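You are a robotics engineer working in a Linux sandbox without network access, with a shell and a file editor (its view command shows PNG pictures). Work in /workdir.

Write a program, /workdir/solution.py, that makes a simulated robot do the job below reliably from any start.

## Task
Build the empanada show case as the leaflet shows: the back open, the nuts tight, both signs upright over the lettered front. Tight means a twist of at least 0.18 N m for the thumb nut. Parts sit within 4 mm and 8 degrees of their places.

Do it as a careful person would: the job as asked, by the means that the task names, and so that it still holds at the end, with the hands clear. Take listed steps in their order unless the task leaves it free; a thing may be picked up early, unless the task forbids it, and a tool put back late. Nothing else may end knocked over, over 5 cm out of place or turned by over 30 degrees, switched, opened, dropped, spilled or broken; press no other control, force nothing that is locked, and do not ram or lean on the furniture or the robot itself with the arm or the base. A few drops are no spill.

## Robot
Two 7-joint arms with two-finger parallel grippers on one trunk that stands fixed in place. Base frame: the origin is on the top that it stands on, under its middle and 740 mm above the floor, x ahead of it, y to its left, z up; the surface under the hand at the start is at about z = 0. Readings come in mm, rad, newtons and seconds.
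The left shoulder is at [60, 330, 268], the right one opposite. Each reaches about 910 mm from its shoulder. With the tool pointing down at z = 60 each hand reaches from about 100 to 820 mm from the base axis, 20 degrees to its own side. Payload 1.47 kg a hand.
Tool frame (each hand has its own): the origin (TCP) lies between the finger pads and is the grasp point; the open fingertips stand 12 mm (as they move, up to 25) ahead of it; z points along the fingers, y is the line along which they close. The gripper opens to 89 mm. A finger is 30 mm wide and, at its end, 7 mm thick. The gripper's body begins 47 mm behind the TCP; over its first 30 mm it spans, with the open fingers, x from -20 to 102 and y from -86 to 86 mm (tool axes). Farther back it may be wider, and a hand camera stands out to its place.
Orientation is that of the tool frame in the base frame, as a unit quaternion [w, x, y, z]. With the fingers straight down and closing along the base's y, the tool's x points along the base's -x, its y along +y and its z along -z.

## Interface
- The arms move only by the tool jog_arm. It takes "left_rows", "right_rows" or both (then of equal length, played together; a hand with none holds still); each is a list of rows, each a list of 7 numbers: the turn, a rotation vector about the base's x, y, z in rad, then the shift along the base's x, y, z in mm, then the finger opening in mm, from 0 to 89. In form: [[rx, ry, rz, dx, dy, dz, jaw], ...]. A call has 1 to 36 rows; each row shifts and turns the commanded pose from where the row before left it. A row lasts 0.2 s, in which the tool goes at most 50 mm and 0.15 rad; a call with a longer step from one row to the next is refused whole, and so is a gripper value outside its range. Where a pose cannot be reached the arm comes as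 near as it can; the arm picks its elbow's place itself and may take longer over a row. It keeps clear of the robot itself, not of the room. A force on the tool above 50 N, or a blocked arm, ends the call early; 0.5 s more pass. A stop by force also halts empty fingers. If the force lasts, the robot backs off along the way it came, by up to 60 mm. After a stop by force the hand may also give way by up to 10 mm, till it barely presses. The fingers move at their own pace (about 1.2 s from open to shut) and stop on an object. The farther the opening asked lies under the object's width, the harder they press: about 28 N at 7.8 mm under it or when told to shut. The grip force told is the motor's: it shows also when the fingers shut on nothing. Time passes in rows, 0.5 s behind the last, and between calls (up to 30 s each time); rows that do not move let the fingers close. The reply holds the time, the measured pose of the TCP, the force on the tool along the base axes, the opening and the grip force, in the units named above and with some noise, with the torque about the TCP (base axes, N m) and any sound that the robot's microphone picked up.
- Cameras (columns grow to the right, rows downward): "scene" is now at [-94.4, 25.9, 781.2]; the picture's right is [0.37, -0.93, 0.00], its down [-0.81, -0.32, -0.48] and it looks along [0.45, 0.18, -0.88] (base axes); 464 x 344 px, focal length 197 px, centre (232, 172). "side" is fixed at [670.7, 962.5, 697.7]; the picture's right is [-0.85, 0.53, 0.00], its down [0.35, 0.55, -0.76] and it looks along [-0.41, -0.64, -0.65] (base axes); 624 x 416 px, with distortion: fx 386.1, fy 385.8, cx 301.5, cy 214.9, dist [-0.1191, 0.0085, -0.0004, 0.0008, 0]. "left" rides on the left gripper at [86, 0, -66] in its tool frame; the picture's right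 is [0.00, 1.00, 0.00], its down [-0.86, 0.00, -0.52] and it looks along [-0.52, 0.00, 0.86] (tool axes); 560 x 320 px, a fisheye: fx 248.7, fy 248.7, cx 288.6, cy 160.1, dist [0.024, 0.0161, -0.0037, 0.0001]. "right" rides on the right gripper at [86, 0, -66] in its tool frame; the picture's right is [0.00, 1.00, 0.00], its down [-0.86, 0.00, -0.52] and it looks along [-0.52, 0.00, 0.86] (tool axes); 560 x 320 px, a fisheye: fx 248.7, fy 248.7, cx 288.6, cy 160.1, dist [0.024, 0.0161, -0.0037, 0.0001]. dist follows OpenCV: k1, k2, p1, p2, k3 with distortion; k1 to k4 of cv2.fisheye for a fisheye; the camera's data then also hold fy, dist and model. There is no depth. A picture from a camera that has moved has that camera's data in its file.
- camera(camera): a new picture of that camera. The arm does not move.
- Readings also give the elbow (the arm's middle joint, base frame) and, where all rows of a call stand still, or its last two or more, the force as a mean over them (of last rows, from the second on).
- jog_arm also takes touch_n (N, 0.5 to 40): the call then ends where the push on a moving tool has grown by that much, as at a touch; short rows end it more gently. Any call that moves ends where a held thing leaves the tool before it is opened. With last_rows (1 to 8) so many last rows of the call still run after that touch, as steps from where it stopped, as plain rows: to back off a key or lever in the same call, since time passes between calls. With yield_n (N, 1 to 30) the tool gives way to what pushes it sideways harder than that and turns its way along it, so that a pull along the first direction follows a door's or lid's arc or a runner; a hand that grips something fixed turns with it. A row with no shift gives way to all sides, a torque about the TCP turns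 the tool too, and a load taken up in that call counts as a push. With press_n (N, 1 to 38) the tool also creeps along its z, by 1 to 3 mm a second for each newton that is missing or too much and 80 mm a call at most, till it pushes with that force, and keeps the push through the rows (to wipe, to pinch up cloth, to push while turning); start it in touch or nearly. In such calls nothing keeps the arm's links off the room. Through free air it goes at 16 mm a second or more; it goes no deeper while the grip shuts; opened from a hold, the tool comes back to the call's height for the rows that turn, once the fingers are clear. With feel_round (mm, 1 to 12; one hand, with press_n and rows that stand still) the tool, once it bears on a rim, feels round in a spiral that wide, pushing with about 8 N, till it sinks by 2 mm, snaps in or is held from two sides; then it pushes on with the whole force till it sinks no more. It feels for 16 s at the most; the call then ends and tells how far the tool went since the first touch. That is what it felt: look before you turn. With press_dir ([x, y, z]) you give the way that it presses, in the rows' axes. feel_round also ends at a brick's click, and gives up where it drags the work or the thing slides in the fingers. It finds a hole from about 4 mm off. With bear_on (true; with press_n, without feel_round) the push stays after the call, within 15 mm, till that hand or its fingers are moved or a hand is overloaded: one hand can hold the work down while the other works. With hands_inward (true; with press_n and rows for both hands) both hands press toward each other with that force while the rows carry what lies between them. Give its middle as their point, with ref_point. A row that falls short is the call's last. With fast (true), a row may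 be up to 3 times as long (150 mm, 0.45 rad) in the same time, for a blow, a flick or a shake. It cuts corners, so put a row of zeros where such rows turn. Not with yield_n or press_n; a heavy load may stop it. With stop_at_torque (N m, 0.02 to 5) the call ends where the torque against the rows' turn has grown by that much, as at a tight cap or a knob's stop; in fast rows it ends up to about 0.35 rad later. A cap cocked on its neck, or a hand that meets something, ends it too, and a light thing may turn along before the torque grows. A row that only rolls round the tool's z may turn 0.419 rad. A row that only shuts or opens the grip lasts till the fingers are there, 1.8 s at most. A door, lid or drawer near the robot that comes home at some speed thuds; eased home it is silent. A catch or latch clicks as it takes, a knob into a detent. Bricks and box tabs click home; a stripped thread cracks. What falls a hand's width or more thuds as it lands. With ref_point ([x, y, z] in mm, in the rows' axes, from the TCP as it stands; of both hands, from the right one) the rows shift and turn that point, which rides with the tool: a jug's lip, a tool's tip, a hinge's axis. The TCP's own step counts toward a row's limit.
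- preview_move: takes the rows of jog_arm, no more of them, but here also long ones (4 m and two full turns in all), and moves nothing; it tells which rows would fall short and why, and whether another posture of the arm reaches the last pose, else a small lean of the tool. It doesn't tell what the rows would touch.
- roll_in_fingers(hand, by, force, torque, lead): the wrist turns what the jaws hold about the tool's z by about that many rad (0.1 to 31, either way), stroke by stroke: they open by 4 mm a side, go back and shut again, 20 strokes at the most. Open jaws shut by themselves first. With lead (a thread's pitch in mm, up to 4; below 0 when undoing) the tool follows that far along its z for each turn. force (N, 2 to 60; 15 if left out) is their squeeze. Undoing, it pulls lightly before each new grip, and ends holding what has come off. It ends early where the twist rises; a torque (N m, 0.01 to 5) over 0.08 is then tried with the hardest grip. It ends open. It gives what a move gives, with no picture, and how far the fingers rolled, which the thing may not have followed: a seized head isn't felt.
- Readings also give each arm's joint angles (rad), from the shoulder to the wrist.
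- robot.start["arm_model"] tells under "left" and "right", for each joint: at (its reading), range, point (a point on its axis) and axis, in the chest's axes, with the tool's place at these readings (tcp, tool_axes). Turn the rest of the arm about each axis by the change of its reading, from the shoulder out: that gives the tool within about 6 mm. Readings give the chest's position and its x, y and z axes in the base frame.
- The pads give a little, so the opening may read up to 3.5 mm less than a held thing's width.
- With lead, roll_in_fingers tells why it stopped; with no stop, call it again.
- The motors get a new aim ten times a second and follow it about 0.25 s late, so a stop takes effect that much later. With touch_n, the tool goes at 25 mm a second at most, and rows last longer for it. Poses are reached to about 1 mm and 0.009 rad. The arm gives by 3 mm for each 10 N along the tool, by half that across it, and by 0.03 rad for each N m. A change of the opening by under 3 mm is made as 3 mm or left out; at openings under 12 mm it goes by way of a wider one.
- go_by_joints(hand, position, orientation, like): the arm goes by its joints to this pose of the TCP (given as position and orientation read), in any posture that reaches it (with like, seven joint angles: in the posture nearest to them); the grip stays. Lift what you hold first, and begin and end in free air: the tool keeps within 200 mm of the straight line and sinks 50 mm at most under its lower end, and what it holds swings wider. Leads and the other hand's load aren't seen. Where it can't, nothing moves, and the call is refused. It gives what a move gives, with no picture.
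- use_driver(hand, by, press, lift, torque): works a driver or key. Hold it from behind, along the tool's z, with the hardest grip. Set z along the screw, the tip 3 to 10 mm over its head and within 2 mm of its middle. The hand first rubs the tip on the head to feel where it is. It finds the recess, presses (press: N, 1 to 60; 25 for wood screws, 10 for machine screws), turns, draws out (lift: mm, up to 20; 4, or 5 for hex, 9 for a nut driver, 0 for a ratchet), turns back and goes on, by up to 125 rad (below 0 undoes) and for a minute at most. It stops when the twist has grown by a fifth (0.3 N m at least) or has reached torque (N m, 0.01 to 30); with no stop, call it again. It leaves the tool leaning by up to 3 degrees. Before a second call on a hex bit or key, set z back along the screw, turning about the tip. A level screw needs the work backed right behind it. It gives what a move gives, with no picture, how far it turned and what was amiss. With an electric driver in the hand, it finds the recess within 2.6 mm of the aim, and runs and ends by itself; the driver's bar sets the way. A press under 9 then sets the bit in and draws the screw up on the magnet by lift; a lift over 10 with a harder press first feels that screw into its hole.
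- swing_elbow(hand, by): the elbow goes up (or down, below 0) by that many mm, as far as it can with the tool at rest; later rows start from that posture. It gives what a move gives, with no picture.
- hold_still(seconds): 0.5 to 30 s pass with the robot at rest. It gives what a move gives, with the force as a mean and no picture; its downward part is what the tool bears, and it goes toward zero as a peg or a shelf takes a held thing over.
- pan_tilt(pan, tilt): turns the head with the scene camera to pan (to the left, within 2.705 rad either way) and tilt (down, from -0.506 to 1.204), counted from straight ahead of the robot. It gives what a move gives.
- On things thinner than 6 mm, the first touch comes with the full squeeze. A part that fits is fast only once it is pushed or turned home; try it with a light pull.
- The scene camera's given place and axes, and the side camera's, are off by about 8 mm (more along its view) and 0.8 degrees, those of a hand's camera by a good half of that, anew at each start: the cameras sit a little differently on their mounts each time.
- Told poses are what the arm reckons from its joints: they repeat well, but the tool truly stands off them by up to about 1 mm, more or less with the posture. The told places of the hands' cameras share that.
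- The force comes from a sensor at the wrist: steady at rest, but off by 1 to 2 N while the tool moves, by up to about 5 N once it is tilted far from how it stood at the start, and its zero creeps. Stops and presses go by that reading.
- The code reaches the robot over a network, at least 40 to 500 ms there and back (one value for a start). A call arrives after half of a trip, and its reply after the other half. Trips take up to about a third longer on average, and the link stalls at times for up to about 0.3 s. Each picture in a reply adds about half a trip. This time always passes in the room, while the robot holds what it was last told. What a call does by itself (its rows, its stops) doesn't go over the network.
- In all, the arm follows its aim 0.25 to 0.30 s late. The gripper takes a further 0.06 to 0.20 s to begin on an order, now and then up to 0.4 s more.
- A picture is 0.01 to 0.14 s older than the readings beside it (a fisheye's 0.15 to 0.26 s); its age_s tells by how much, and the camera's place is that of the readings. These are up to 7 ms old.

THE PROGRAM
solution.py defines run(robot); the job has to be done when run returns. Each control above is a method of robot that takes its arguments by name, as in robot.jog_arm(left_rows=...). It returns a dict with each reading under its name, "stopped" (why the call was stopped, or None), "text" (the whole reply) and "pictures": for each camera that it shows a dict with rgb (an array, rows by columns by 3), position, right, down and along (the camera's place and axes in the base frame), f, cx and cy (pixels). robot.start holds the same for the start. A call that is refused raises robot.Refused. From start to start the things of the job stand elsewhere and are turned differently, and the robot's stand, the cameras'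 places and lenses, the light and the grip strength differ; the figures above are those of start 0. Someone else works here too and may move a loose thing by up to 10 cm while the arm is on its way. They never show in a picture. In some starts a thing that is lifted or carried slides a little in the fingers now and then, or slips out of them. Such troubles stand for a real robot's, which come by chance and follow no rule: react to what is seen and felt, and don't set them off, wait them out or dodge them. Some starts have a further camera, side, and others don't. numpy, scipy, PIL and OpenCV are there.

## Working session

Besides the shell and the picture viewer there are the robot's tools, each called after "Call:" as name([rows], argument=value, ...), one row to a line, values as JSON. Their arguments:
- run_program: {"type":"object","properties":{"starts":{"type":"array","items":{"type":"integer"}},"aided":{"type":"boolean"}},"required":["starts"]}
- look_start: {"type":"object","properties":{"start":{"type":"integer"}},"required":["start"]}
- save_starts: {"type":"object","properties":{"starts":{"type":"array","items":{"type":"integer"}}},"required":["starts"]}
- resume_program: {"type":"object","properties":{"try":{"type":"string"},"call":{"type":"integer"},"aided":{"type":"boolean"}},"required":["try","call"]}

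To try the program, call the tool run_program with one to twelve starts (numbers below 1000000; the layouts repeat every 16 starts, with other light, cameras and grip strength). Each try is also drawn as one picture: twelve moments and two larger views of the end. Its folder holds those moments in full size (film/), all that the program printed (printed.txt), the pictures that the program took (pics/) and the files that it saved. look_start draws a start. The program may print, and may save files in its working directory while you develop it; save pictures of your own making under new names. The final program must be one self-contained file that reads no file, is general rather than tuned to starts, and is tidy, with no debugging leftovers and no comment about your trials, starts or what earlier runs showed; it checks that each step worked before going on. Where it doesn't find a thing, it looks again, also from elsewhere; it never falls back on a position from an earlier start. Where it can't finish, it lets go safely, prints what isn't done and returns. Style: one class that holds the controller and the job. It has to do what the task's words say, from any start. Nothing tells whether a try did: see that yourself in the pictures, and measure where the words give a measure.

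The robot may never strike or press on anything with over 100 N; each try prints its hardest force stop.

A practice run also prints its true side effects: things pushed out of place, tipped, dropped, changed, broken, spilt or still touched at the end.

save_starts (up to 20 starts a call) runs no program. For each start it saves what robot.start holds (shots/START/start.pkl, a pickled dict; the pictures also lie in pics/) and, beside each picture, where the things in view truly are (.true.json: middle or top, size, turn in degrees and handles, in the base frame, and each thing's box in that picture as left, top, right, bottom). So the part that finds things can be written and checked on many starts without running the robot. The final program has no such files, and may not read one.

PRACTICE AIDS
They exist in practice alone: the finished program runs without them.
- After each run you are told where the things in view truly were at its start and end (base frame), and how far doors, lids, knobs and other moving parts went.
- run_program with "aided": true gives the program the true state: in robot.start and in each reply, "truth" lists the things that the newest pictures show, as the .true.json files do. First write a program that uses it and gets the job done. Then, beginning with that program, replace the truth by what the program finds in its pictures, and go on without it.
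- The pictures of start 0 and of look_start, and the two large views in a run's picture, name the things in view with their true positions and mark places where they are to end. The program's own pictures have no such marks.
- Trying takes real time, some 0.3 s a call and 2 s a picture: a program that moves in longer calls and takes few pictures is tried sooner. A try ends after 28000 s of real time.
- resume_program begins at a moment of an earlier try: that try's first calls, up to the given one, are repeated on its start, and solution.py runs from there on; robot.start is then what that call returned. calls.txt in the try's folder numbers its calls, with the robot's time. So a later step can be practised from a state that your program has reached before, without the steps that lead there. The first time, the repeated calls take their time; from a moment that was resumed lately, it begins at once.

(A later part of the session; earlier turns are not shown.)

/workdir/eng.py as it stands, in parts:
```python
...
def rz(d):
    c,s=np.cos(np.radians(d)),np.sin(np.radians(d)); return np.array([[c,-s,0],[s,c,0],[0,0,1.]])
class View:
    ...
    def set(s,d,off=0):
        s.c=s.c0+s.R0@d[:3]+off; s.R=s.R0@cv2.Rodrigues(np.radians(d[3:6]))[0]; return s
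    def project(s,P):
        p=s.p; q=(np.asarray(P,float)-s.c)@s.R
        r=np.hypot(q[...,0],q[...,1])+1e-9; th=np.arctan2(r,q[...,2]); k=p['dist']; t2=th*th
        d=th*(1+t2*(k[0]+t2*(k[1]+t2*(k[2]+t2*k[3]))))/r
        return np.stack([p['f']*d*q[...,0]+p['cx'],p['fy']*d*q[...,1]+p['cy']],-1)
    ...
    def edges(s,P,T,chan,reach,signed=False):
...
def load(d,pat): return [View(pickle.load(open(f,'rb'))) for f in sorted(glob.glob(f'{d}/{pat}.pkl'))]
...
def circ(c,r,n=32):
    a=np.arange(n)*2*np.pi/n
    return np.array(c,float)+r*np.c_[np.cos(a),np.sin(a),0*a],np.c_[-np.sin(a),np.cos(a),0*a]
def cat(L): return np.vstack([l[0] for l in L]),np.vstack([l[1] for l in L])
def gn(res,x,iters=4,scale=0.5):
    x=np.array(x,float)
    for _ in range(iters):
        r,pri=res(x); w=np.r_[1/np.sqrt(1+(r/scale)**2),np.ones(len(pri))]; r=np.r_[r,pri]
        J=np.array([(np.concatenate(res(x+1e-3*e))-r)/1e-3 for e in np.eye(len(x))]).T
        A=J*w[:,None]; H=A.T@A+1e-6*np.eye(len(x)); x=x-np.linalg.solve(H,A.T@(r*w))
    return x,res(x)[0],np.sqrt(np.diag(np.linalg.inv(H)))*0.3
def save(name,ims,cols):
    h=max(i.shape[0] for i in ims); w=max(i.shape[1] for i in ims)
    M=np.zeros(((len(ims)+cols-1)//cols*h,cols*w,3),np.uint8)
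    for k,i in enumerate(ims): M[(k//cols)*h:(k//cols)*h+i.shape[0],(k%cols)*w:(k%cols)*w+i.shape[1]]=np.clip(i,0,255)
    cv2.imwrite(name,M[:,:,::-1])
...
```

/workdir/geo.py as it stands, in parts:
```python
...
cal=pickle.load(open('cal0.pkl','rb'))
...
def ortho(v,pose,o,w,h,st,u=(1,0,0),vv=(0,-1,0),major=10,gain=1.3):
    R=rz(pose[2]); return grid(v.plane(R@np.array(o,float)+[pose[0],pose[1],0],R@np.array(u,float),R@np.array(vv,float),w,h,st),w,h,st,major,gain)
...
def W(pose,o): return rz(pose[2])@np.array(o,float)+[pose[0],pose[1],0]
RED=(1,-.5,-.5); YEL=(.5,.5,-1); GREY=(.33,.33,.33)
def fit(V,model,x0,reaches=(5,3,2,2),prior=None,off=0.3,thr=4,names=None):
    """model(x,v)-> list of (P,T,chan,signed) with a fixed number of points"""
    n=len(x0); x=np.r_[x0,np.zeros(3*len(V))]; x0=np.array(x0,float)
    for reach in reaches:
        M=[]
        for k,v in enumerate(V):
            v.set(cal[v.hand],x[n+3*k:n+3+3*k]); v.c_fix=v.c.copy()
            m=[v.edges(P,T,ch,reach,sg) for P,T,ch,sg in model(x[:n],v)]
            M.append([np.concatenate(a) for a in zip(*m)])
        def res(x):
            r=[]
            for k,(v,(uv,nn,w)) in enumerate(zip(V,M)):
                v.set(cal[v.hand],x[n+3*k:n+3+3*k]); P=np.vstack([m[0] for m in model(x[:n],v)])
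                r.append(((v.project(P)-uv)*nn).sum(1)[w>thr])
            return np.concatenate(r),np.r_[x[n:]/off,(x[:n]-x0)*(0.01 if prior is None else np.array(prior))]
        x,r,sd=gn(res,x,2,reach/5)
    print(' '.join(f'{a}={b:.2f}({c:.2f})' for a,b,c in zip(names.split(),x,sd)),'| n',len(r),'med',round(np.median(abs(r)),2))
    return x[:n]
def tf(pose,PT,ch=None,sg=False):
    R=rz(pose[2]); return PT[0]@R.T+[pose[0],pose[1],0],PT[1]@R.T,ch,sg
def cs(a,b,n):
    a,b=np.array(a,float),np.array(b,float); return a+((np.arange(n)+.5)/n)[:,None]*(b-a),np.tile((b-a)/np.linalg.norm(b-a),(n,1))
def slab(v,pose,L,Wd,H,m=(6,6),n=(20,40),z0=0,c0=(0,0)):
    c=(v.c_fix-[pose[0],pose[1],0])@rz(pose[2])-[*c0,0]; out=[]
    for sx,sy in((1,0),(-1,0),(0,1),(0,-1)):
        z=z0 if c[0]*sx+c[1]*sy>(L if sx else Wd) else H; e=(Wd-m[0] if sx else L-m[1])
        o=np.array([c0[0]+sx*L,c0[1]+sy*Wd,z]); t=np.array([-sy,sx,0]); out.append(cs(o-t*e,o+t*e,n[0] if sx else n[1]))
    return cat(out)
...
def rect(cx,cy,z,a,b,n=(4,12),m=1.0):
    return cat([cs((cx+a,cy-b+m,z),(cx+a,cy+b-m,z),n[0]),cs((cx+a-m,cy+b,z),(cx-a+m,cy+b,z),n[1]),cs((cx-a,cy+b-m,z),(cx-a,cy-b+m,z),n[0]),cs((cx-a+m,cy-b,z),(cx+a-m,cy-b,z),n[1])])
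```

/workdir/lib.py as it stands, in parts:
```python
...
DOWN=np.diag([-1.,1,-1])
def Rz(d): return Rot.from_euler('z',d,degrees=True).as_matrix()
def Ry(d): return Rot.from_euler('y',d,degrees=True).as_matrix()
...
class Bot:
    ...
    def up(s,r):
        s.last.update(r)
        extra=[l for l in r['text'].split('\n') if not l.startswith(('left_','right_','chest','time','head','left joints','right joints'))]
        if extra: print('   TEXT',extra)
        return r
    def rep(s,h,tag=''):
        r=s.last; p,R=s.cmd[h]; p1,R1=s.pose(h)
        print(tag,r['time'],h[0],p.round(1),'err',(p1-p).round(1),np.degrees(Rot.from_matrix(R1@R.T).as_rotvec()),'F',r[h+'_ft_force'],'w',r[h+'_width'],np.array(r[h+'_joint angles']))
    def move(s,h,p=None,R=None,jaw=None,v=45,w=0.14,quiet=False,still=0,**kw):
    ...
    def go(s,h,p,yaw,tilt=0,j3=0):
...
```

View /workdir/v/a.png

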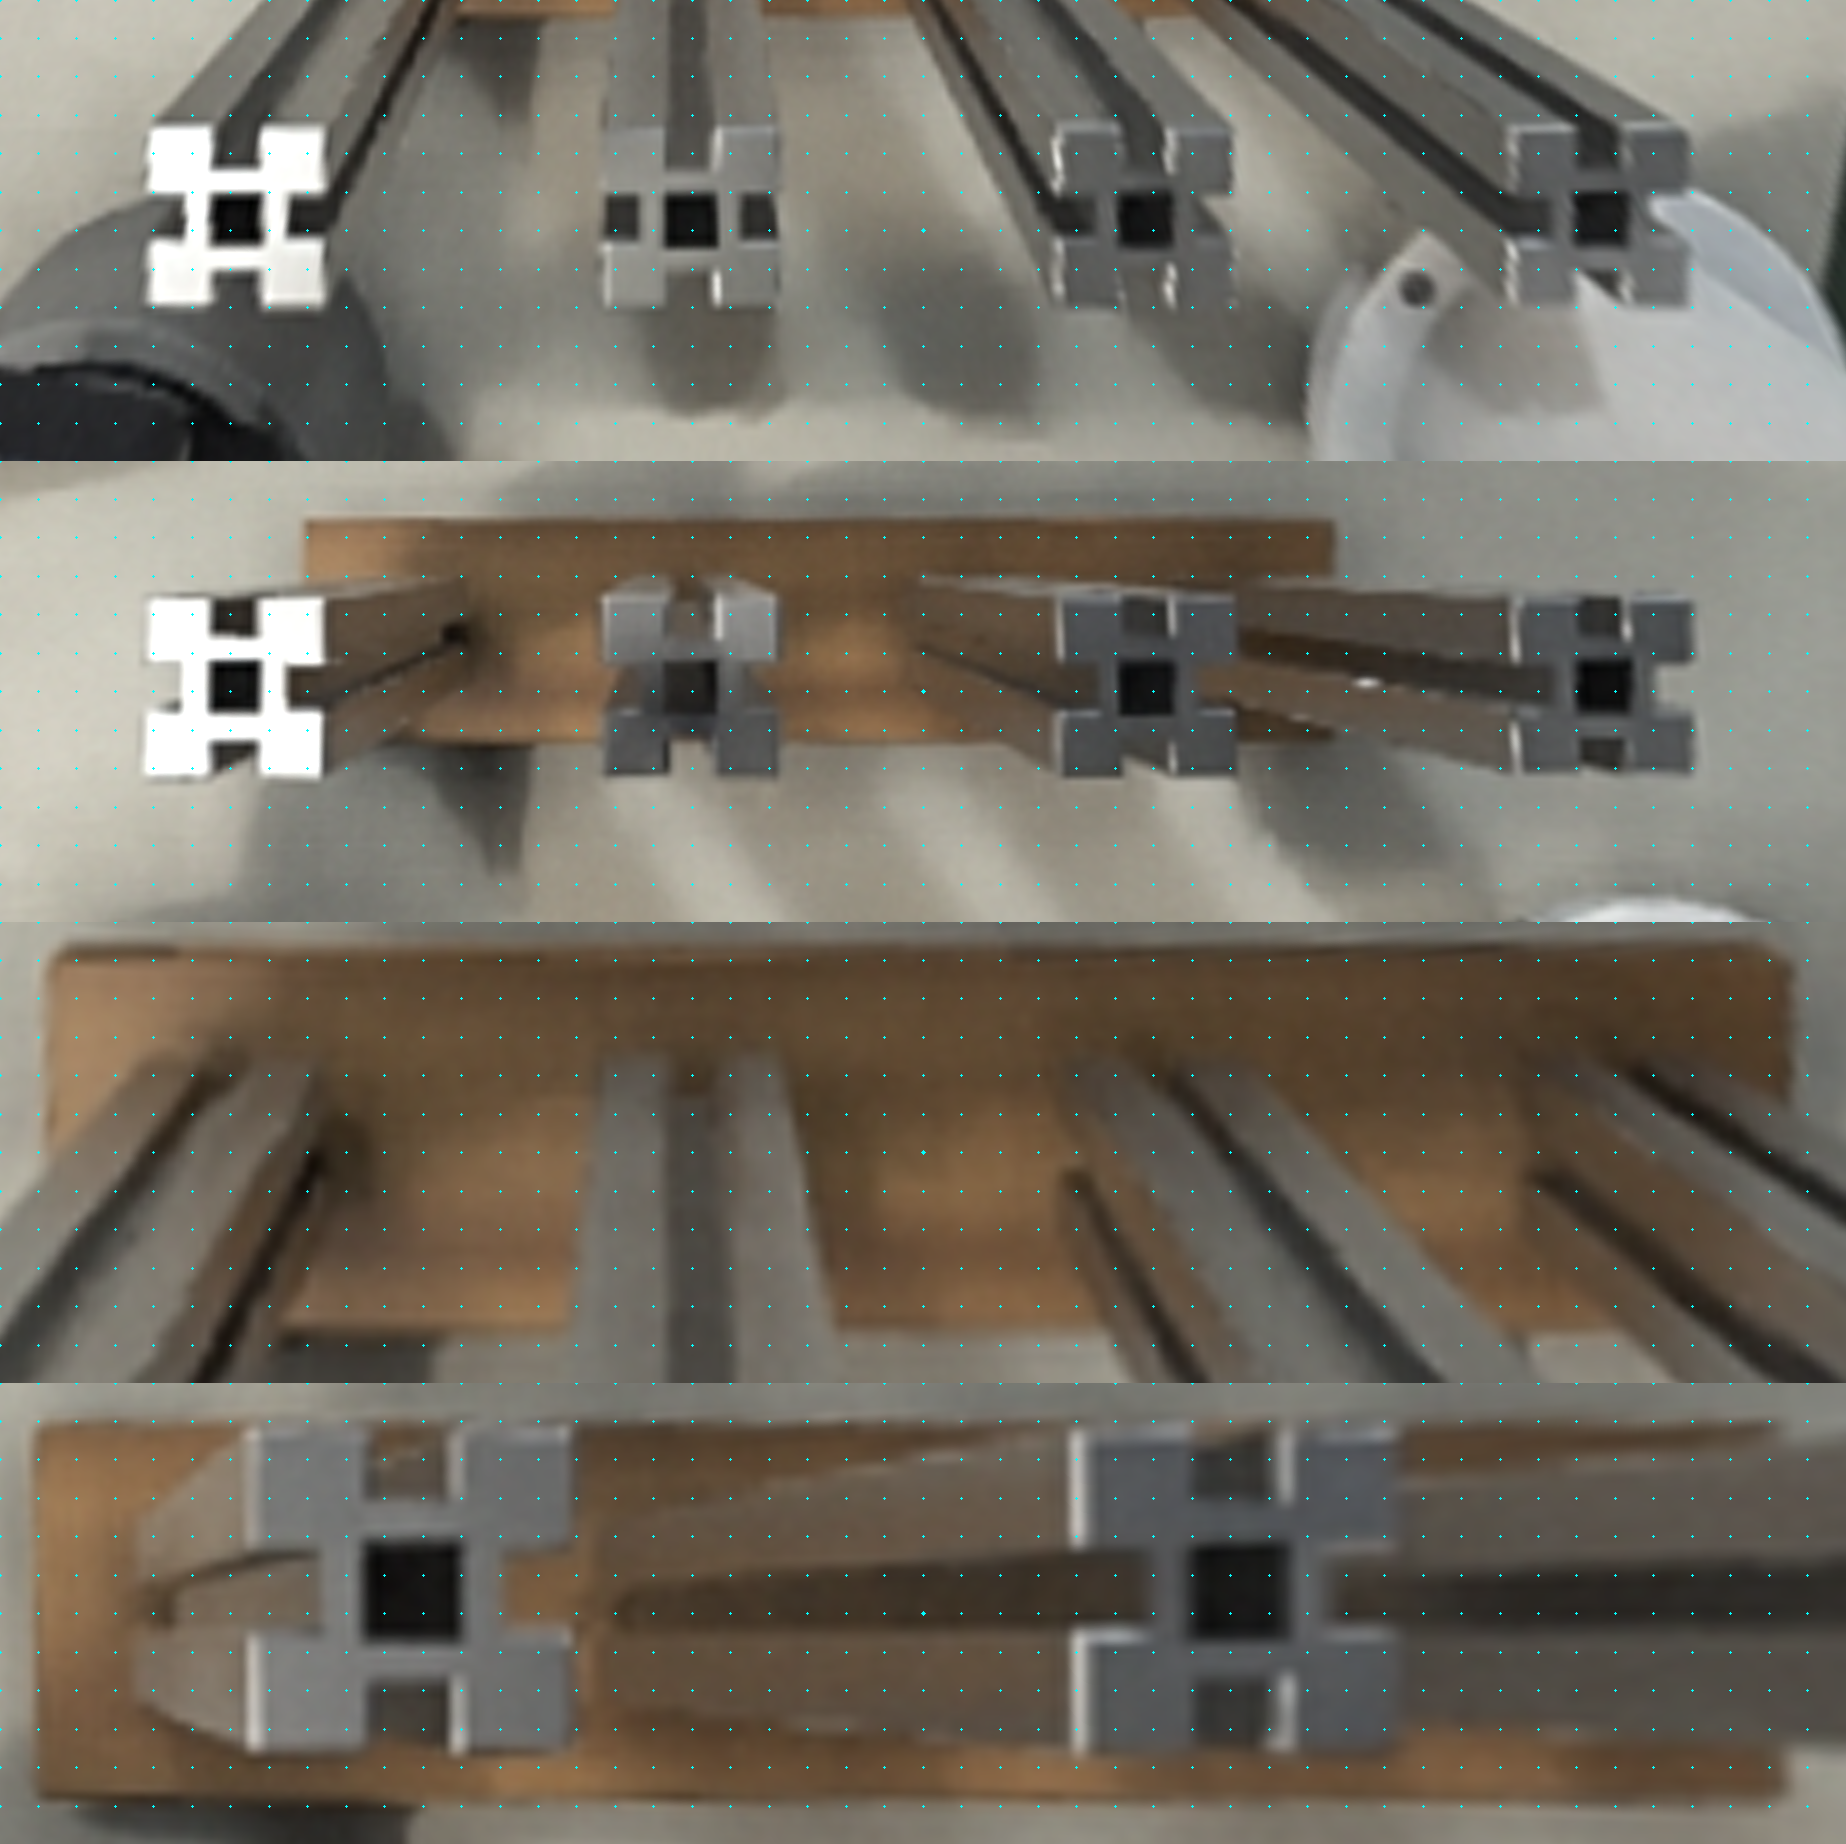

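```bash
cd /workdir && python3 - <<'E'
from geo import *
V=load('runs/003_start0','pane*')
for v in V: v.set(cal['left'])
c=np.array([208,504.]); yaw=-121
PR=(*(c+rz(yaw)[:2,:2]@[0,-45]),yaw)
print(PR)
ims=[ortho(V[3],PR,(0,0,8),240,140,0.26,gain=1.1),ortho(V[2],PR,(0,0,22),240,140,0.26,gain=1.1),ortho(V[3],PR,(0,0,22),240,140,0.26,gain=1.1),ortho(V[0],PR,(0,0,22),240,140,0.26,gain=1.1),
 ortho(V[5],PR,(0,47,70),240,140,0.26,vv=(0,0,-1),gain=1.1),ortho(V[0],PR,(0,-47,70),240,140,0.26,vv=(0,0,-1),gain=1.1)]
save('v/a.png',ims,2)
E
```

```text
(np.float64(169.42747146840495), np.float64(527.1767133709525), -121)
```

View /workdir/v/a.png

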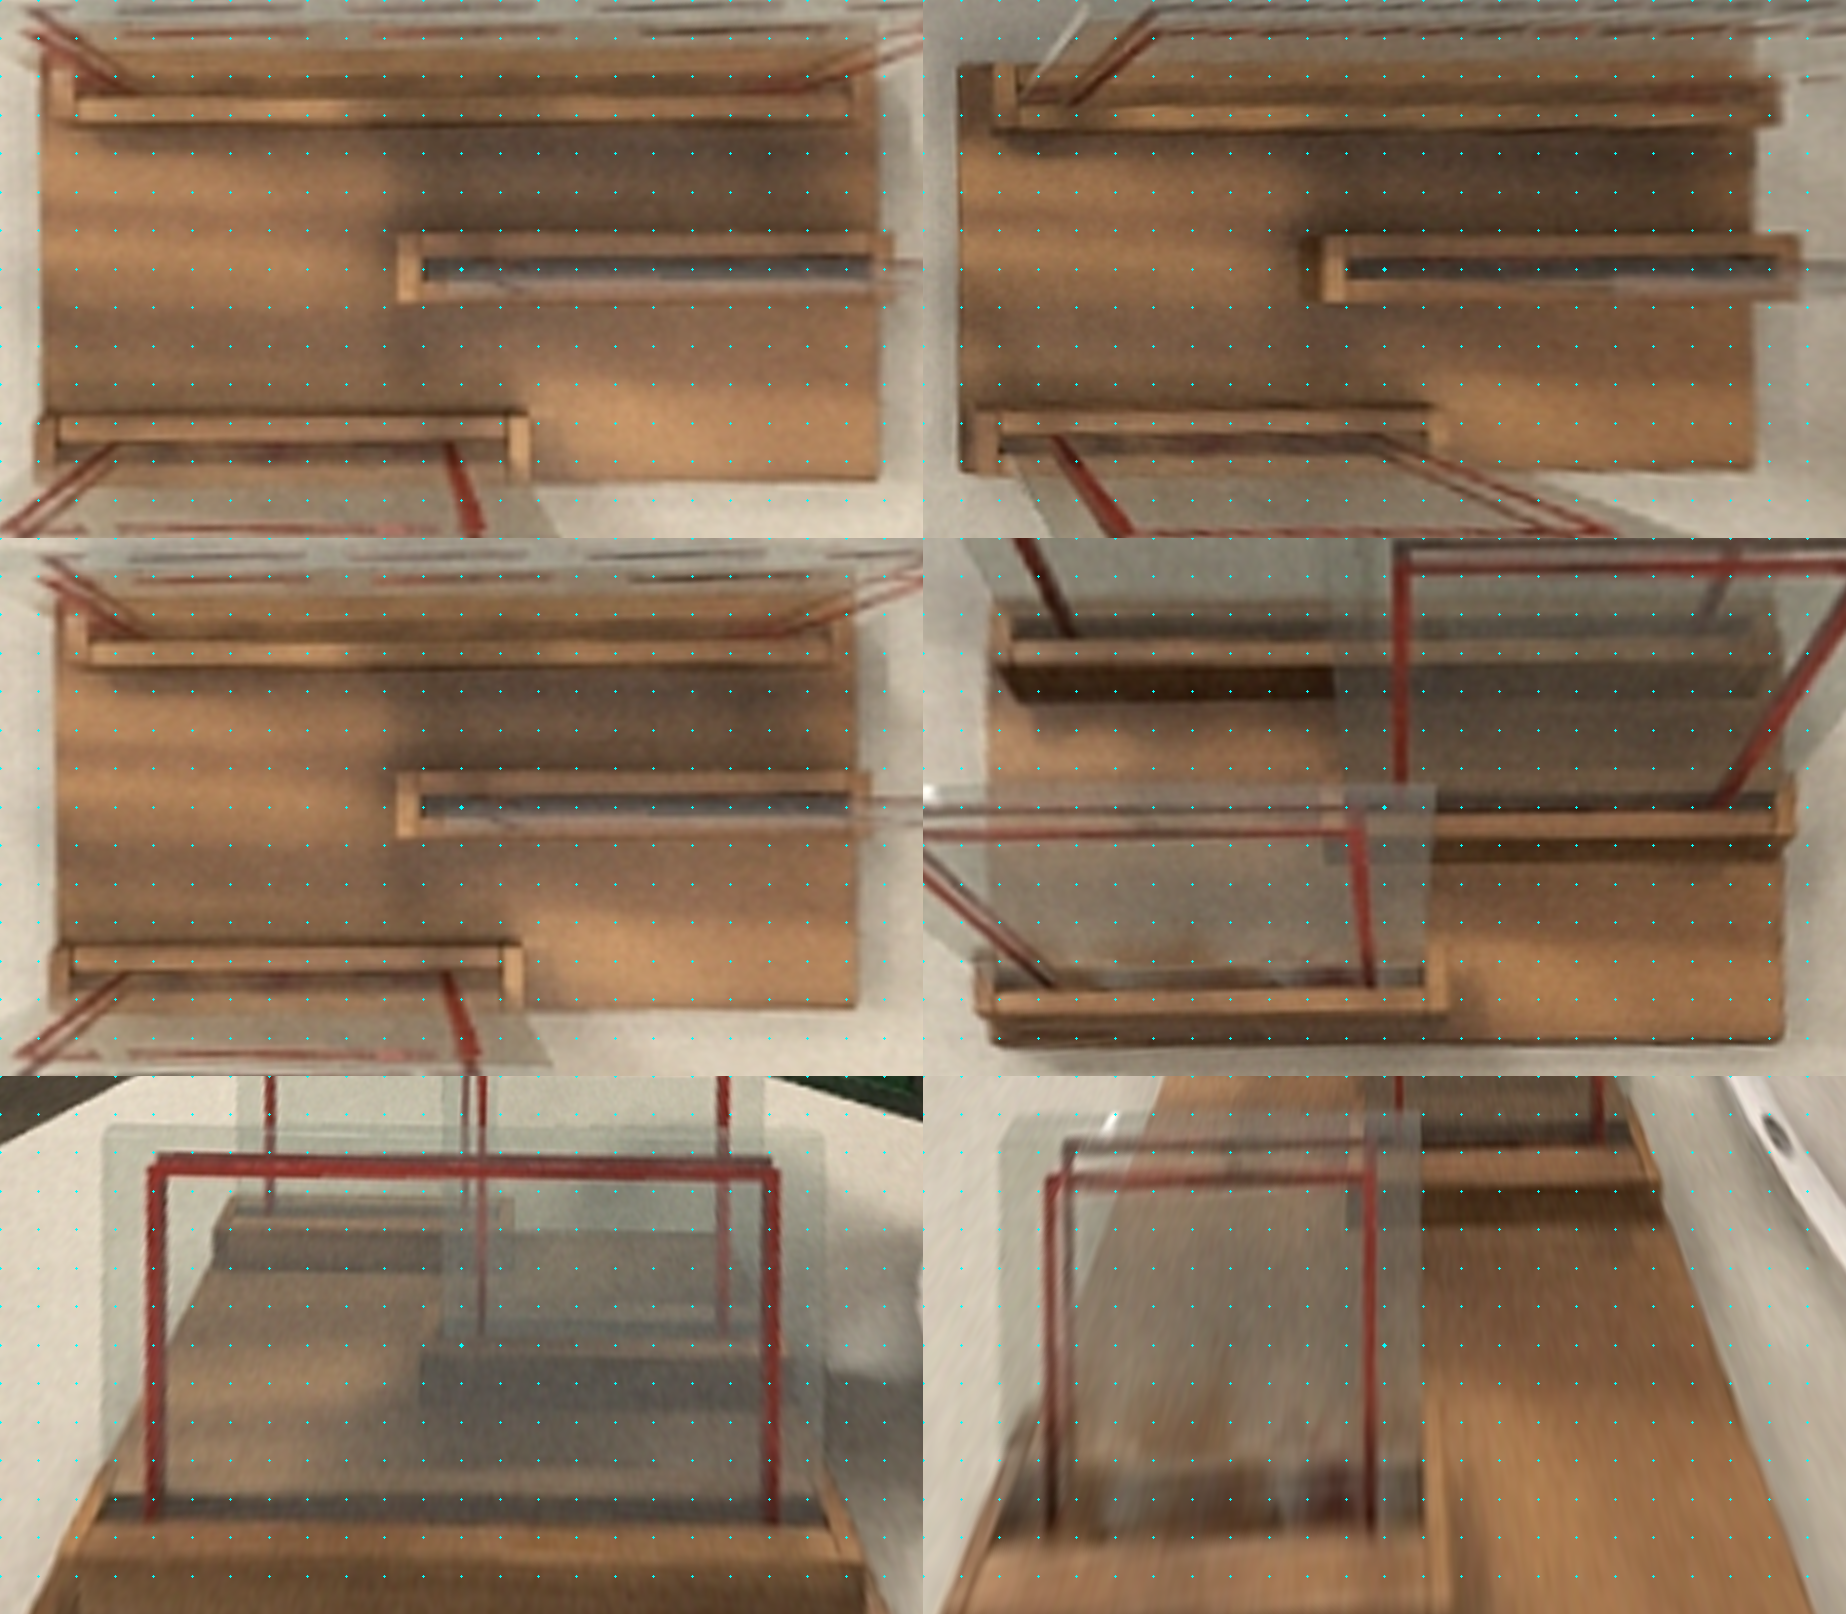

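```bash
cd /workdir && python3 - <<'E'
from geo import *
V=load('runs/003_start0','pane*')
def rack(x,v):
    out=[tf(x,slab(v,x,x[3],x[4],7.5,m=(18,22)),RED)]
    c=(v.c_fix-[x[0],x[1],0])@rz(x[2])
    for k,(cx,cy,L) in enumerate(((x[8],x[9],x[5]),(x[10],x[11],x[5]-40),(x[12],x[13],x[5]-40))):
        if abs(c[1]-cy)<60: continue
        y=cy+np.sign(c[1]-cy)*2.1
        for e in(-1,1):
            a=L+e*x[7]; z=x[6]+e*x[7]
            for A,Bb in(((cx-a,y,40),(cx-a,y,105)),((cx-a+8,y,z),(cx+a-8,y,z)),((cx+a,y,105),(cx+a,y,40))):
                out.append(tf(x,cs(A,Bb,16),RED))
    return out
x=fit(V,rack,[169.4,527.2,-121,109,55,81.5,113.5,1.5,0,45,45,0,-45,-45],(2,1.5,1.2,1.2),names='x y yaw L W a z hw x0 y0 x1 y1 x2 y2')
V=load('runs/004_start0','sign*')+load('runs/004_start0','rb_c1')
def sign(x,v):
    out=[tf(x,slab(v,x,x[3],x[4],7.5,n=(16,16)),RED)]
    out.append(tf(x,rect(x[5],x[6],x[9],x[10],x[11]),None)); out.append(tf(x,rect(x[7],x[8],x[9],x[10],x[11]),None))
    return out
x=fit(V[:5],sign,[210.5,89,-63,40,40,0,24,0,-24,52,28,3],(4,3,2,1.5),names='x y yaw L W x0 y0 x1 y1 z a b'); xs=x
ims=[ortho(V[3],x,(0,0,8),120,120,0.26),ortho(V[4],x,(0,0,8),120,120,0.26),ortho(V[4],x,(0,0,18),120,120,0.26),ortho(V[3],x,(0,27,30),120,120,0.26,vv=(0,0,-1))]
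def nut(x,v): return [tf([x[0],x[1],0],circ((0,0,x[2]),x[3],32),None),tf([x[0],x[1],0],circ((0,0,x[2]),x[4],12),None)]
VV=load('runs/004_start0','sign[134]')+load('runs/004_start0','rb_c1')
x=fit(VV,nut,[252,221,13,13,3.2],(3,2,1.5),names='x y z r hole')
ims+=[ortho(v,[x[0],x[1],0],(0,0,13),60,60,0.13,major=5) for v in VV[1:3]]
def tea(x,v): return [tf([x[0],x[1],0],circ((0,0,x[2]),x[3],32),None)]
VV=load('runs/004_start0','tray[012]')+load('runs/004_start0','sign[34]')
x=fit(VV,tea,[331,29,16,19],(3,2,1.5),names='x y z r')
ims+=[ortho(v,[x[0],x[1],0],(0,0,16),60,60,0.13,major=5) for v in VV[0:3:2]]
V=load('runs/004_start0','tray*')
def tray(x,v): return [tf(x,rect(0,0,x[3],x[4],x[5],(16,30),12),None)]
x=fit(V,tray,[391,-110,-112,20,75,42.5],(3,2,1.5),names='x y yaw z a b')
ims+=[ortho(v,x,(0,0,20),170,110,0.37) for v in V]
save('v/a.png',ims,4)
E
```

```text
x=170.02(0.06) y=527.39(0.06) yaw=-120.73(0.03) L=109.02(0.05) W=56.19(0.04) a=80.93(0.02) z=114.72(0.06) hw=2.04(0.02) x0=0.72(0.06) y0=44.56(0.06) x1=45.59(0.07) y1=-0.52(0.06) x2=-44.34(0.07) y2=-45.92(0.08) | n 1410 med 0.24
x=210.51(0.06) y=90.20(0.06) yaw=-63.40(0.05) L=39.04(0.04) W=39.45(0.05) x0=0.21(0.07) y0=23.69(0.06) x1=0.05(0.07) y1=-24.31(0.07) z=49.29(0.07) a=27.91(0.04) b=3.00(0.02) | n 554 med 0.2
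x=252.47(0.07) y=222.28(0.07) z=10.26(0.11) r=12.67(0.03) hole=3.02(0.04) | n 164 med 0.21
x=331.42(0.06) y=29.39(0.07) z=14.17(0.08) r=18.84(0.03) | n 148 med 0.29
x=390.79(0.05) y=-109.31(0.07) yaw=-112.38(0.04) z=18.35(0.11) a=73.96(0.06) b=41.65(0.04) | n 360 med 0.35
```

View /workdir/v/a.png

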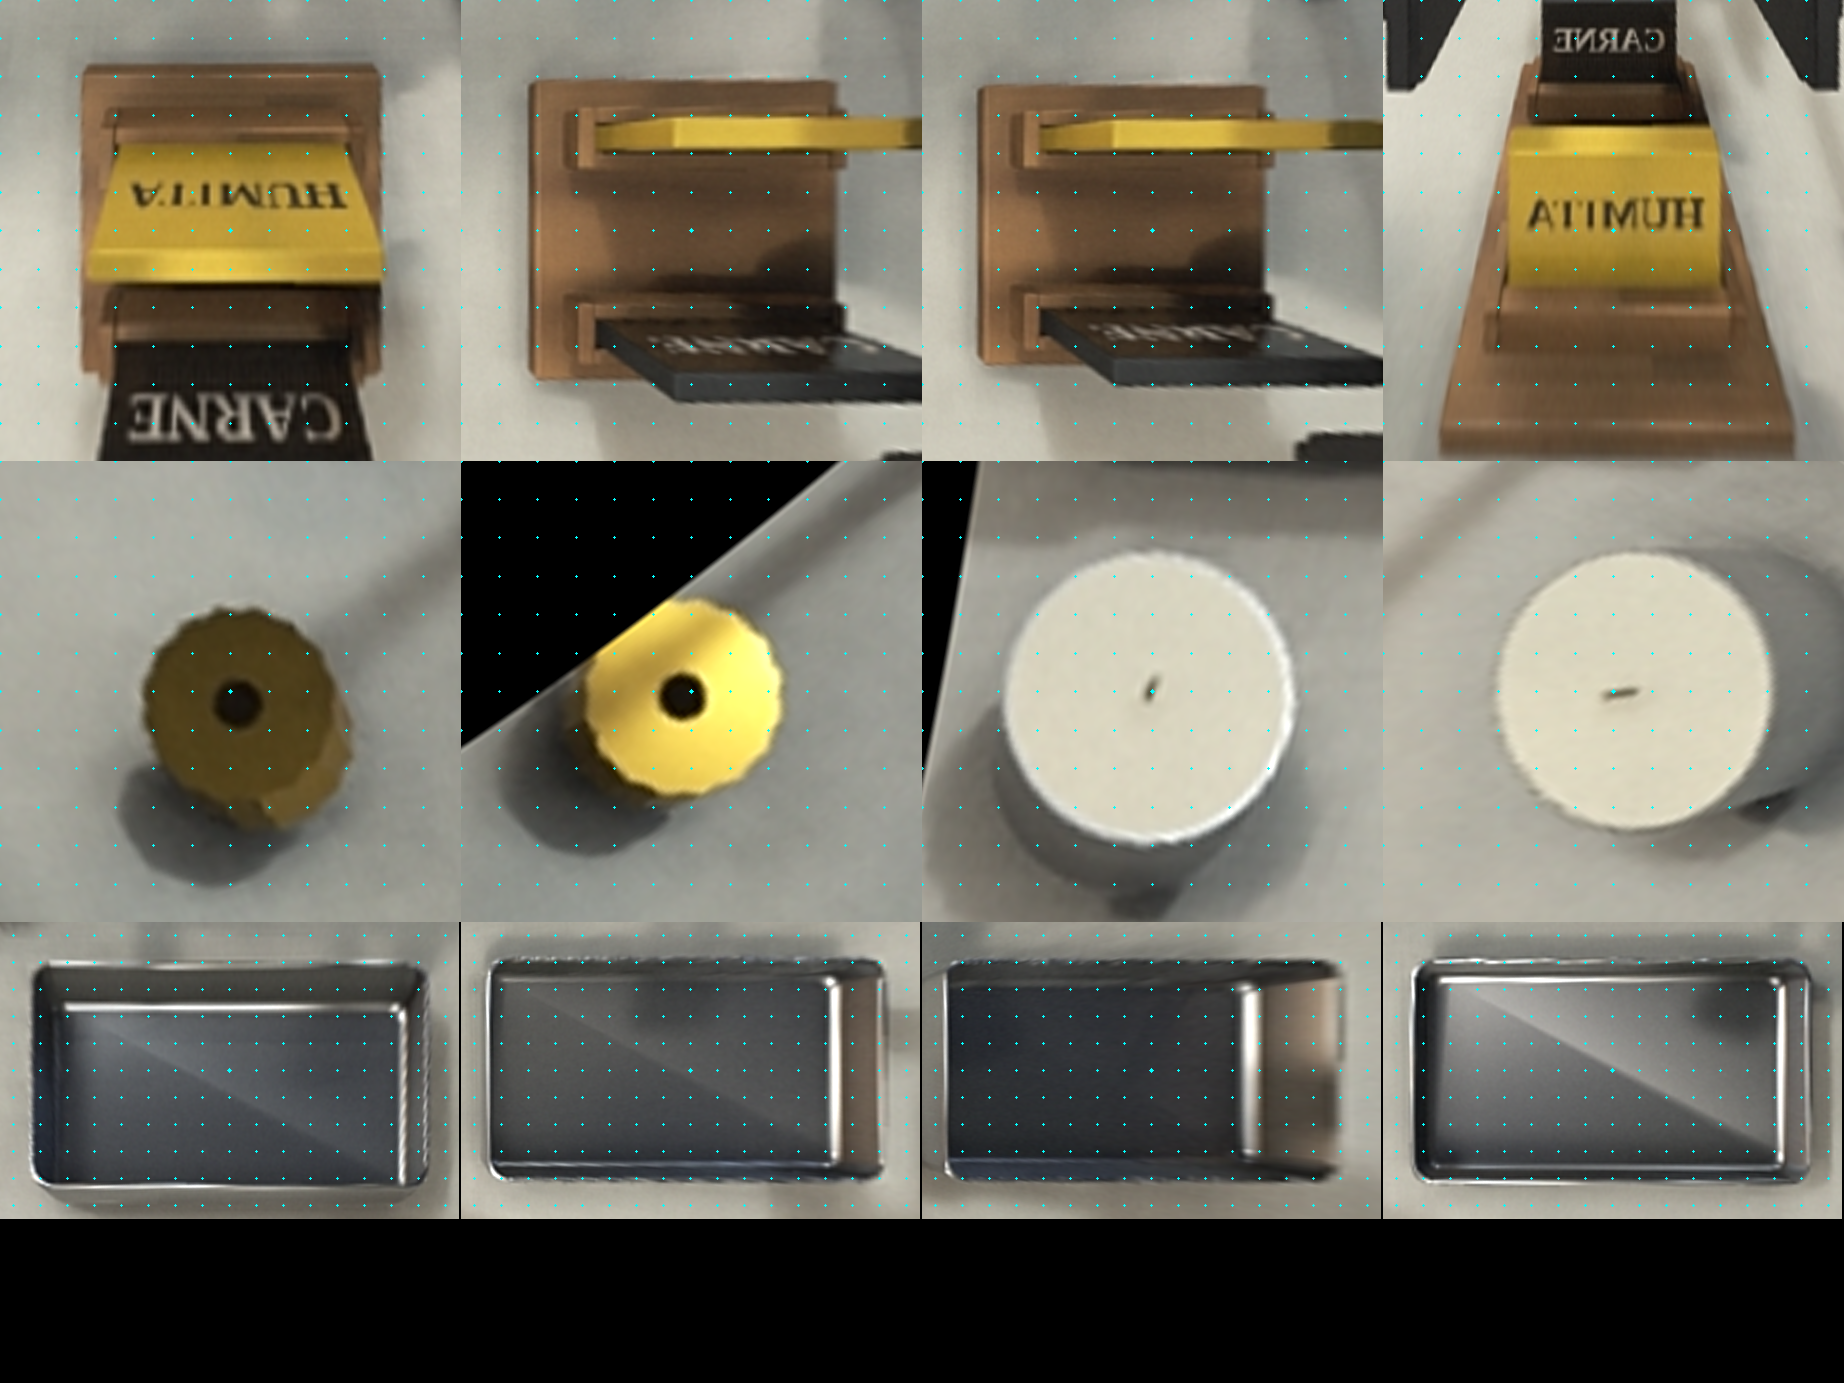

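```bash
cd /workdir && cat >> geo.py <<'E'
def rounded(v,P,T,rho):
    n=np.cross(T,v.c_fix-P); n/=np.linalg.norm(n,axis=1)[:,None]; return P+rho*n
def rslab(v,pose,L,Wd,z0,H,rho,m=(6,6),n=(20,40),bias=0):
    P,T,_,_=tf(pose,slab(v,pose,L-rho,Wd-rho,H-rho,m,n,z0+rho))
    return rounded(v,P,T,(rho+bias*np.linalg.norm(P-v.c_fix,axis=1)/248.7)[:,None]),T
def prof(a,s,d,h,z=128):
    out=[]
    for k in range(4):
        R=rz(90*k)
        for A,Bb,n in(((h,h-1,z),(h,-h+1,z),3),):
            out.append(cs(R@A,R@Bb,n))
    return cat(out)
E
cat > cal1.py <<'E'
from geo import *
import sys
V=load('runs/004_start0','rb*')+load('runs/004_start0','sign*')+load('runs/004_start0','post*')+load('runs/004_start0','tray*')
kind=['b']*10+['s']*5+['p']*4+['t']*4
names='dx dy dz rx ry rz f bx by byaw z0 H rho bias rodx rody rodr ringx ringz ringR ringr px py pyaw ph pitch nx ny nh n2x n2y tx ty tr t2x t2y'.split()
x0=np.r_[cal['right'],0,400,195.9,-93.2,0,26,2,0,102,62,2.8,28,30,22,2.3,146.96,-125.75,-79.6,3.6,60,252.4,222.2,3,102,246,331.4,29.4,19,449,29]
def model(x,v,k):
    d=dict(zip(names,x)); out=[]
    if k=='b':
        b=x[7:10]; out.append((*rslab(v,b,120,80,d['z0'],d['H'],d['rho'],(32,32),bias=d['bias']),RED,False))
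        for sx,sy in((-1,-1),(1,-1),(1,1),(-1,1)):
            P=W(b,(d['rodx']*sx,d['rody']*sy,0)); P,T=cs(P+[0,0,70],P+[0,0,150],15)
            for s in(-1,1): out.append((rounded(v,P,T,s*d['rodr']),T,None,False))
        for s in(-1,1):
            P,T,_,_=tf(b,circ((s*d['ringx'],0,d['ringz']),d['ringR']))
            for e in(-1,1): out.append((rounded(v,P,T,e*d['ringr']),T,(-.3,1,-.7),False))
    if k=='p':
        for j in range(4):
            P,T=prof(0,0,0,d['ph']); out.append(tf(x[21:24],(P+[(j-1.5)*d['pitch'],0,0],T),None))
    if k in'bs':
        out.append(tf([d['nx'],d['ny'],0],circ((0,0,13),d['nh'],12)))
    if k in'st':
        out.append(tf([d['tx'],d['ty'],0],circ((0,0,16),d['tr'],24)))
    if k in't':
        out.append(tf([d['t2x'],d['t2y'],0],circ((0,0,16),d['tr'],24)))
    return out
n=len(x0); x=np.r_[x0,np.zeros(3*len(V))]; FREEF=float(sys.argv[1])
def setv(v,x,k):
    v.set(x[:6],x[n+3*k:n+3+3*k]); v.p['f']=v.p['fy']=248.7*(1+x[6]/100)
for reach in (3,2,1.5,1.5):
    M=[]
    for k,v in enumerate(V):
        setv(v,x,k); v.c_fix=v.c.copy(); m=[v.edges(P,T,ch,reach,sg) for P,T,ch,sg in model(x[:n],v,kind[k])]; M.append([np.concatenate(a) for a in zip(*m)])
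    def res(x):
        r=[]
        for k,(v,(uv,nn,w)) in enumerate(zip(V,M)):
            setv(v,x,k); r.append(((v.project(np.vstack([m[0] for m in model(x[:n],v,kind[k])]))-uv)*nn).sum(1)[w>4])
        return np.concatenate(r),np.r_[x[n:]/0.3,(x[:n]-x0)*0.01,x[6]*FREEF]
    x,r,sd=gn(res,x,1,reach/5)
print(' '.join(f'{a}={b:.2f}({c:.2f})' for a,b,c in zip(names,x,sd)),np.median(abs(r)));print(x[n:].reshape(-1,3).T)
E
python3 cal1.py 100 & python3 cal1.py 0.01; wait
```

```text
dx=-2.08(0.06) dy=0.52(0.07) dz=-5.87(0.15) rx=-0.12(0.01) ry=0.08(0.01) rz=-0.35(0.02) f=0.07(0.06) bx=399.86(0.03) by=195.71(0.03) byaw=-93.00(0.02) z0=1.84(0.35) H=27.80(0.35) rho=2.82(0.53) bias=-0.19(0.04) rodx=102.07(0.04) rody=61.98(0.03) rodr=2.63(0.02) ringx=28.04(0.02) ringz=30.59(0.09) ringR=21.90(0.02) ringr=2.22(0.01) px=146.84(0.06) py=-125.56(0.06) pyaw=-79.40(0.03) ph=3.60(0.02) pitch=60.07(0.04) nx=252.12(0.07) ny=222.06(0.06) nh=2.79(0.03) n2x=102.00(29.85) n2y=246.00(29.85) tx=331.09(0.06) ty=29.17(0.06) tr=18.92(0.03) t2x=448.56(0.18) t2y=29.38(0.14) 0.16199883744318963
[[ 0.07 -0.05  0.06 -0.15 -0.08  0.01 -0.03 -0.07 -0.07  0.2   0.03  0.    0.06 -0.02 -0.06  0.07 -0.07 -0.06  0.05  0.03 -0.01  0.03  0.04]
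 [-0.02  0.14  0.04  0.06 -0.16 -0.15  0.05  0.08 -0.19  0.13  0.01  0.08 -0.05  0.07 -0.05 -0.09 -0.02  0.07  0.05 -0.14  0.01 -0.    0.1 ]
 [-0.07 -0.24 -0.03  0.09  0.19 -0.    0.22 -0.02 -0.11  0.07  0.01  0.    0.01 -0.01 -0.07 -0.    0.1   0.03 -0.   -0.13 -0.03 -0.    0.04]]
dx=-2.08(0.06) dy=0.50(0.07) dz=-5.73(0.07) rx=-0.12(0.01) ry=0.08(0.01) rz=-0.35(0.02) f=0.00(0.00) bx=399.86(0.03) by=195.71(0.03) byaw=-93.00(0.02) z0=1.84(0.35) H=27.79(0.35) rho=2.86(0.53) bias=-0.17(0.03) rodx=102.08(0.04) rody=61.98(0.03) rodr=2.63(0.02) ringx=28.05(0.02) ringz=30.58(0.09) ringR=21.91(0.02) ringr=2.22(0.01) px=146.84(0.06) py=-125.56(0.06) pyaw=-79.39(0.03) ph=3.60(0.02) pitch=60.07(0.04) nx=252.10(0.06) ny=222.06(0.06) nh=2.79(0.03) n2x=102.00(29.85) n2y=246.00(29.85) tx=331.09(0.06) ty=29.17(0.06) tr=18.92(0.03) t2x=448.56(0.18) t2y=29.40(0.14) 0.16293516574365124
[[ 0.07 -0.04  0.06 -0.15 -0.08  0.01 -0.03 -0.07 -0.08  0.21  0.02 -0.    0.06 -0.03 -0.06  0.08 -0.07 -0.06  0.06  0.04 -0.01  0.03  0.04]
 [-0.02  0.14  0.04  0.06 -0.16 -0.15  0.05  0.07 -0.19  0.15  0.    0.07 -0.04  0.07 -0.05 -0.09 -0.02  0.07  0.05 -0.14  0.    0.    0.1 ]
 [-0.07 -0.24 -0.04  0.09  0.19 -0.01  0.21 -0.02 -0.1   0.08  0.01  0.    0.01 -0.01 -0.07 -0.    0.1   0.03 -0.   -0.13 -0.03 -0.    0.03]]
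```

```bash
cd /workdir && cat > ex1.py <<'E'
def prev(b,h,poses):
    p0,R0=b.cmd[h]; rows=[]
    for p,R in poses:
        rows.append([*map(float,Rot.from_matrix(R@R0.T).as_rotvec()),*map(float,np.array(p)-p0),float(b.jaw[h])]); p0,R0=np.array(p,float),R
    t=time.time(); r=b.r.preview_move(**{h+'_rows':rows}); print('PREV',poses[-1][0],{k:v for k,v in r.items() if k not in('pictures','text')},r['text'][:600],round(time.time()-t,2))
def run(robot):
    b=Bot(robot)
    b.go('right',[300,-550,380],-180)
    b.go('left',[300,370,250],-180)
    for j in (89,60,38,26,18,5):
        b.move('left',[300,370,40],jaw=j,still=5,quiet=True)
        b.move('left',[300,370,0],v=2,touch_n=3,quiet=True)
        b.up(robot.hold_still(seconds=0.5)); b.rep('left','touch')
    b.move('left',[300,370,40],jaw=40)
    b.go('left',[330,370,250],-180)
    for p in ([147,373],[160,291],[205,353]):
        az=np.degrees(np.arctan2(p[1]-330,p[0]-60))
        for tilt in (0,20,35):
            R=Rz(az-180)@Ry(-tilt)@DOWN
            prev(b,'left',[([300,370,120],R),([*p,70],R),([*p,24],R)])
    b.go('left',[100,750,380],-90)
    b.go('right',[250,150,250],-180)
    for p in ([102,246],[62,245],[160,291],[205,353]):
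        for yaw in (-90,-180,-270):
            R=Rz(yaw)@DOWN
            prev(b,'right',[([p[0]+30,p[1]-60,100],R),([*p,24],R)])
    print(robot.start['arm_model']['left'].keys(), [a for a in dir(robot) if a[0]!='_'])
    b.go('right',[330,400-600,300],-90)
    b.go('left',[420,620,300],-120)
    robot.camera(camera='side')
    b.move('left',R=Rz(-30)@DOWN,jaw=89,still=5)
    robot.camera(camera='side')
    b.move('left',jaw=26,still=5)
    robot.camera(camera='side')
E
cat lib.py ex1.py > solution.py
```

```text
(no output)
```

Call:
run_program(starts=[0])

```text
start 0: the program ran to its end; ended at 67 s after 52 calls; force stops 0; side effects: none; picture: runs/005_start0/film.png
truly, at the start (base frame, mm): show case base middle [400.0, 195.0, 84.0], turned -93.0 degrees; tea light middle [331.0, 29.0, 8.0], turned -100.0 degrees; tea light middle [449.0, 29.0, 8.0], turned -87.0 degrees; warming tray middle [391.0, -110.0, 10.0], turned -112.0 degrees; slotted post middle [130.0, -38.0, 68.0], turned -79.0 degrees; slotted post middle [141.0, -97.0, 68.0], turned -79.0 degrees; slotted post middle [152.0, -156.0, 68.0], turned -79.0 degrees; slotted post middle [164.0, -215.0, 68.0], turned -79.0 degrees; long pane middle [208.0, 504.0, 67.0], turned -121.0 degrees; short pane middle [146.0, 488.0, 67.0], turned -121.0 degrees; short pane middle [154.0, 589.0, 67.0], turned -121.0 degrees; show case roof middle [456.0, 511.0, 17.0], turned -103.0 degrees; black flavour sign middle [189.0, 78.0, 30.0], turned -63.0 degrees; yellow flavour sign middle [232.0, 100.0, 30.0], turned -63.0 degrees; thumb nut middle [102.0, 246.0, 7.0], turned -112.0 degrees; thumb nut middle [252.0, 221.0, 7.0], turned -89.0 degrees
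truly, at the end (base frame, mm): show case base middle [400.0, 195.0, 84.0], turned -93.0 degrees; tea light middle [331.0, 29.0, 8.0], turned -100.0 degrees; tea light middle [449.0, 29.0, 8.0], turned -87.0 degrees; warming tray middle [391.0, -110.0, 10.0], turned -112.0 degrees; slotted post middle [130.0, -38.0, 68.0], turned -79.0 degrees; slotted post middle [141.0, -97.0, 68.0], turned -79.0 degrees; slotted post middle [152.0, -156.0, 68.0], turned -79.0 degrees; slotted post middle [164.0, -215.0, 68.0], turned -79.0 degrees; long pane middle [208.0, 504.0, 67.0], turned -121.0 degrees; short pane middle [146.0, 488.0, 67.0], turned -121.0 degrees; short pane middle [154.0, 589.0, 67.0], turned -121.0 degrees; show case roof middle [456.0, 511.0, 17.0], turned -103.0 degrees; black flavour sign middle [189.0, 78.0, 30.0], turned -63.0 degrees; yellow flavour sign middle [232.0, 100.0, 30.0], turned -63.0 degrees; thumb nut middle [102.0, 246.0, 7.0], turned -112.0 degrees; thumb nut middle [252.0, 221.0, 7.0], turned -89.0 degrees
rm would meet the other arm; short by 14.0 mm and 0.122 rad; no clear posture reaches the last pose from here)'} right hand would fall short: row 1, 2 (row 1: the arm would meet the other arm; short by 14.0 mm and 0.122 rad; no clear posture reaches the last pose from here) 0.53
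PREV [205, 353, 24] {'stopped': None, 'right hand would fall short': 'row 1, 2 (row 1: the arm would meet the other arm; short by 101.0 mm and 0.768 rad; no clear posture reaches the last pose from here; it does with the tool turned by [0.367, 0.367, 0.0] rad about the base axes)'} right hand would fall short: row 1, 2 (row 1: the arm would meet the other arm; short by 101.0 mm and 0.768 rad; no clear posture reaches the last pose from here; it does with the tool turned by [0.367, 0.367, 0.0] rad about the base axes) 0.87
PREV [205, 353, 24] {'stopped': None, 'right hand would fall short': 'row 1, 2 (row 1: the arm would meet the other arm; short by 34.0 mm and 0.0 rad; no clear posture reaches the last pose from here; it does with the tool turned by [0.192, 0.192, 0.0] rad about the base axes)'} right hand would fall short: row 1, 2 (row 1: the arm would meet the other arm; short by 34.0 mm and 0.0 rad; no clear posture reaches the last pose from here; it does with the tool turned by [0.192, 0.192, 0.0] rad about the base axes) 0.46
PREV [205, 353, 24] {'stopped': None, 'right hand would fall short': 'row 1, 2 (row 1: the arm would meet the other arm; short by 6.0 mm and 0.052 rad; no clear posture reaches the last pose from here; it does with the tool turned by [0.367, 0.367, 0.0] rad about the base axes)'} right hand would fall short: row 1, 2 (row 1: the arm would meet the other arm; short by 6.0 mm and 0.052 rad; no clear posture reaches the last pose from here; it does with the tool turned by [0.367, 0.367, 0.0] rad about the base axes) 0.6
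dict_keys(['at', 'range', 'point', 'axis', 'slides', 'tcp', 'tool_axes']) ['Refused', 'start']
go 57.2 r [ 330. -200.  300.] err [ 0.1 -0.2 -0.1] [-0.16  0.16 -0.  ] F [-0.1, 0.2, 0.1] w 88.8 [ 0.45 -0.62 -0.    2.38 -0.    1.38 -1.12]
go 58.9 l [420. 620. 300.] err [ 1.8 -1.1 -1.1] [-0.02  0.26 -0.1 ] F [-0.2, 0.0, -0.1] w 40.0 [-0.7  -0.05  0.02  1.9  -0.    1.3   0.37]
 63.9 l [420. 620. 300.] err [ 0.   0.1 -0.4] [-0.11  0.03 -0.02] F [0.0, -0.2, 0.1] w 88.8 [-0.71 -0.06  0.03  1.9   0.    1.3   1.94]
 66.7 l [420. 620. 300.] err [ 0.1  0.  -0.4] [-0.11  0.03 -0.02] F [0.0, -0.1, 0.2] w 26.0 [-0.71 -0.06  0.03  1.9   0.    1.3   1.94]
```

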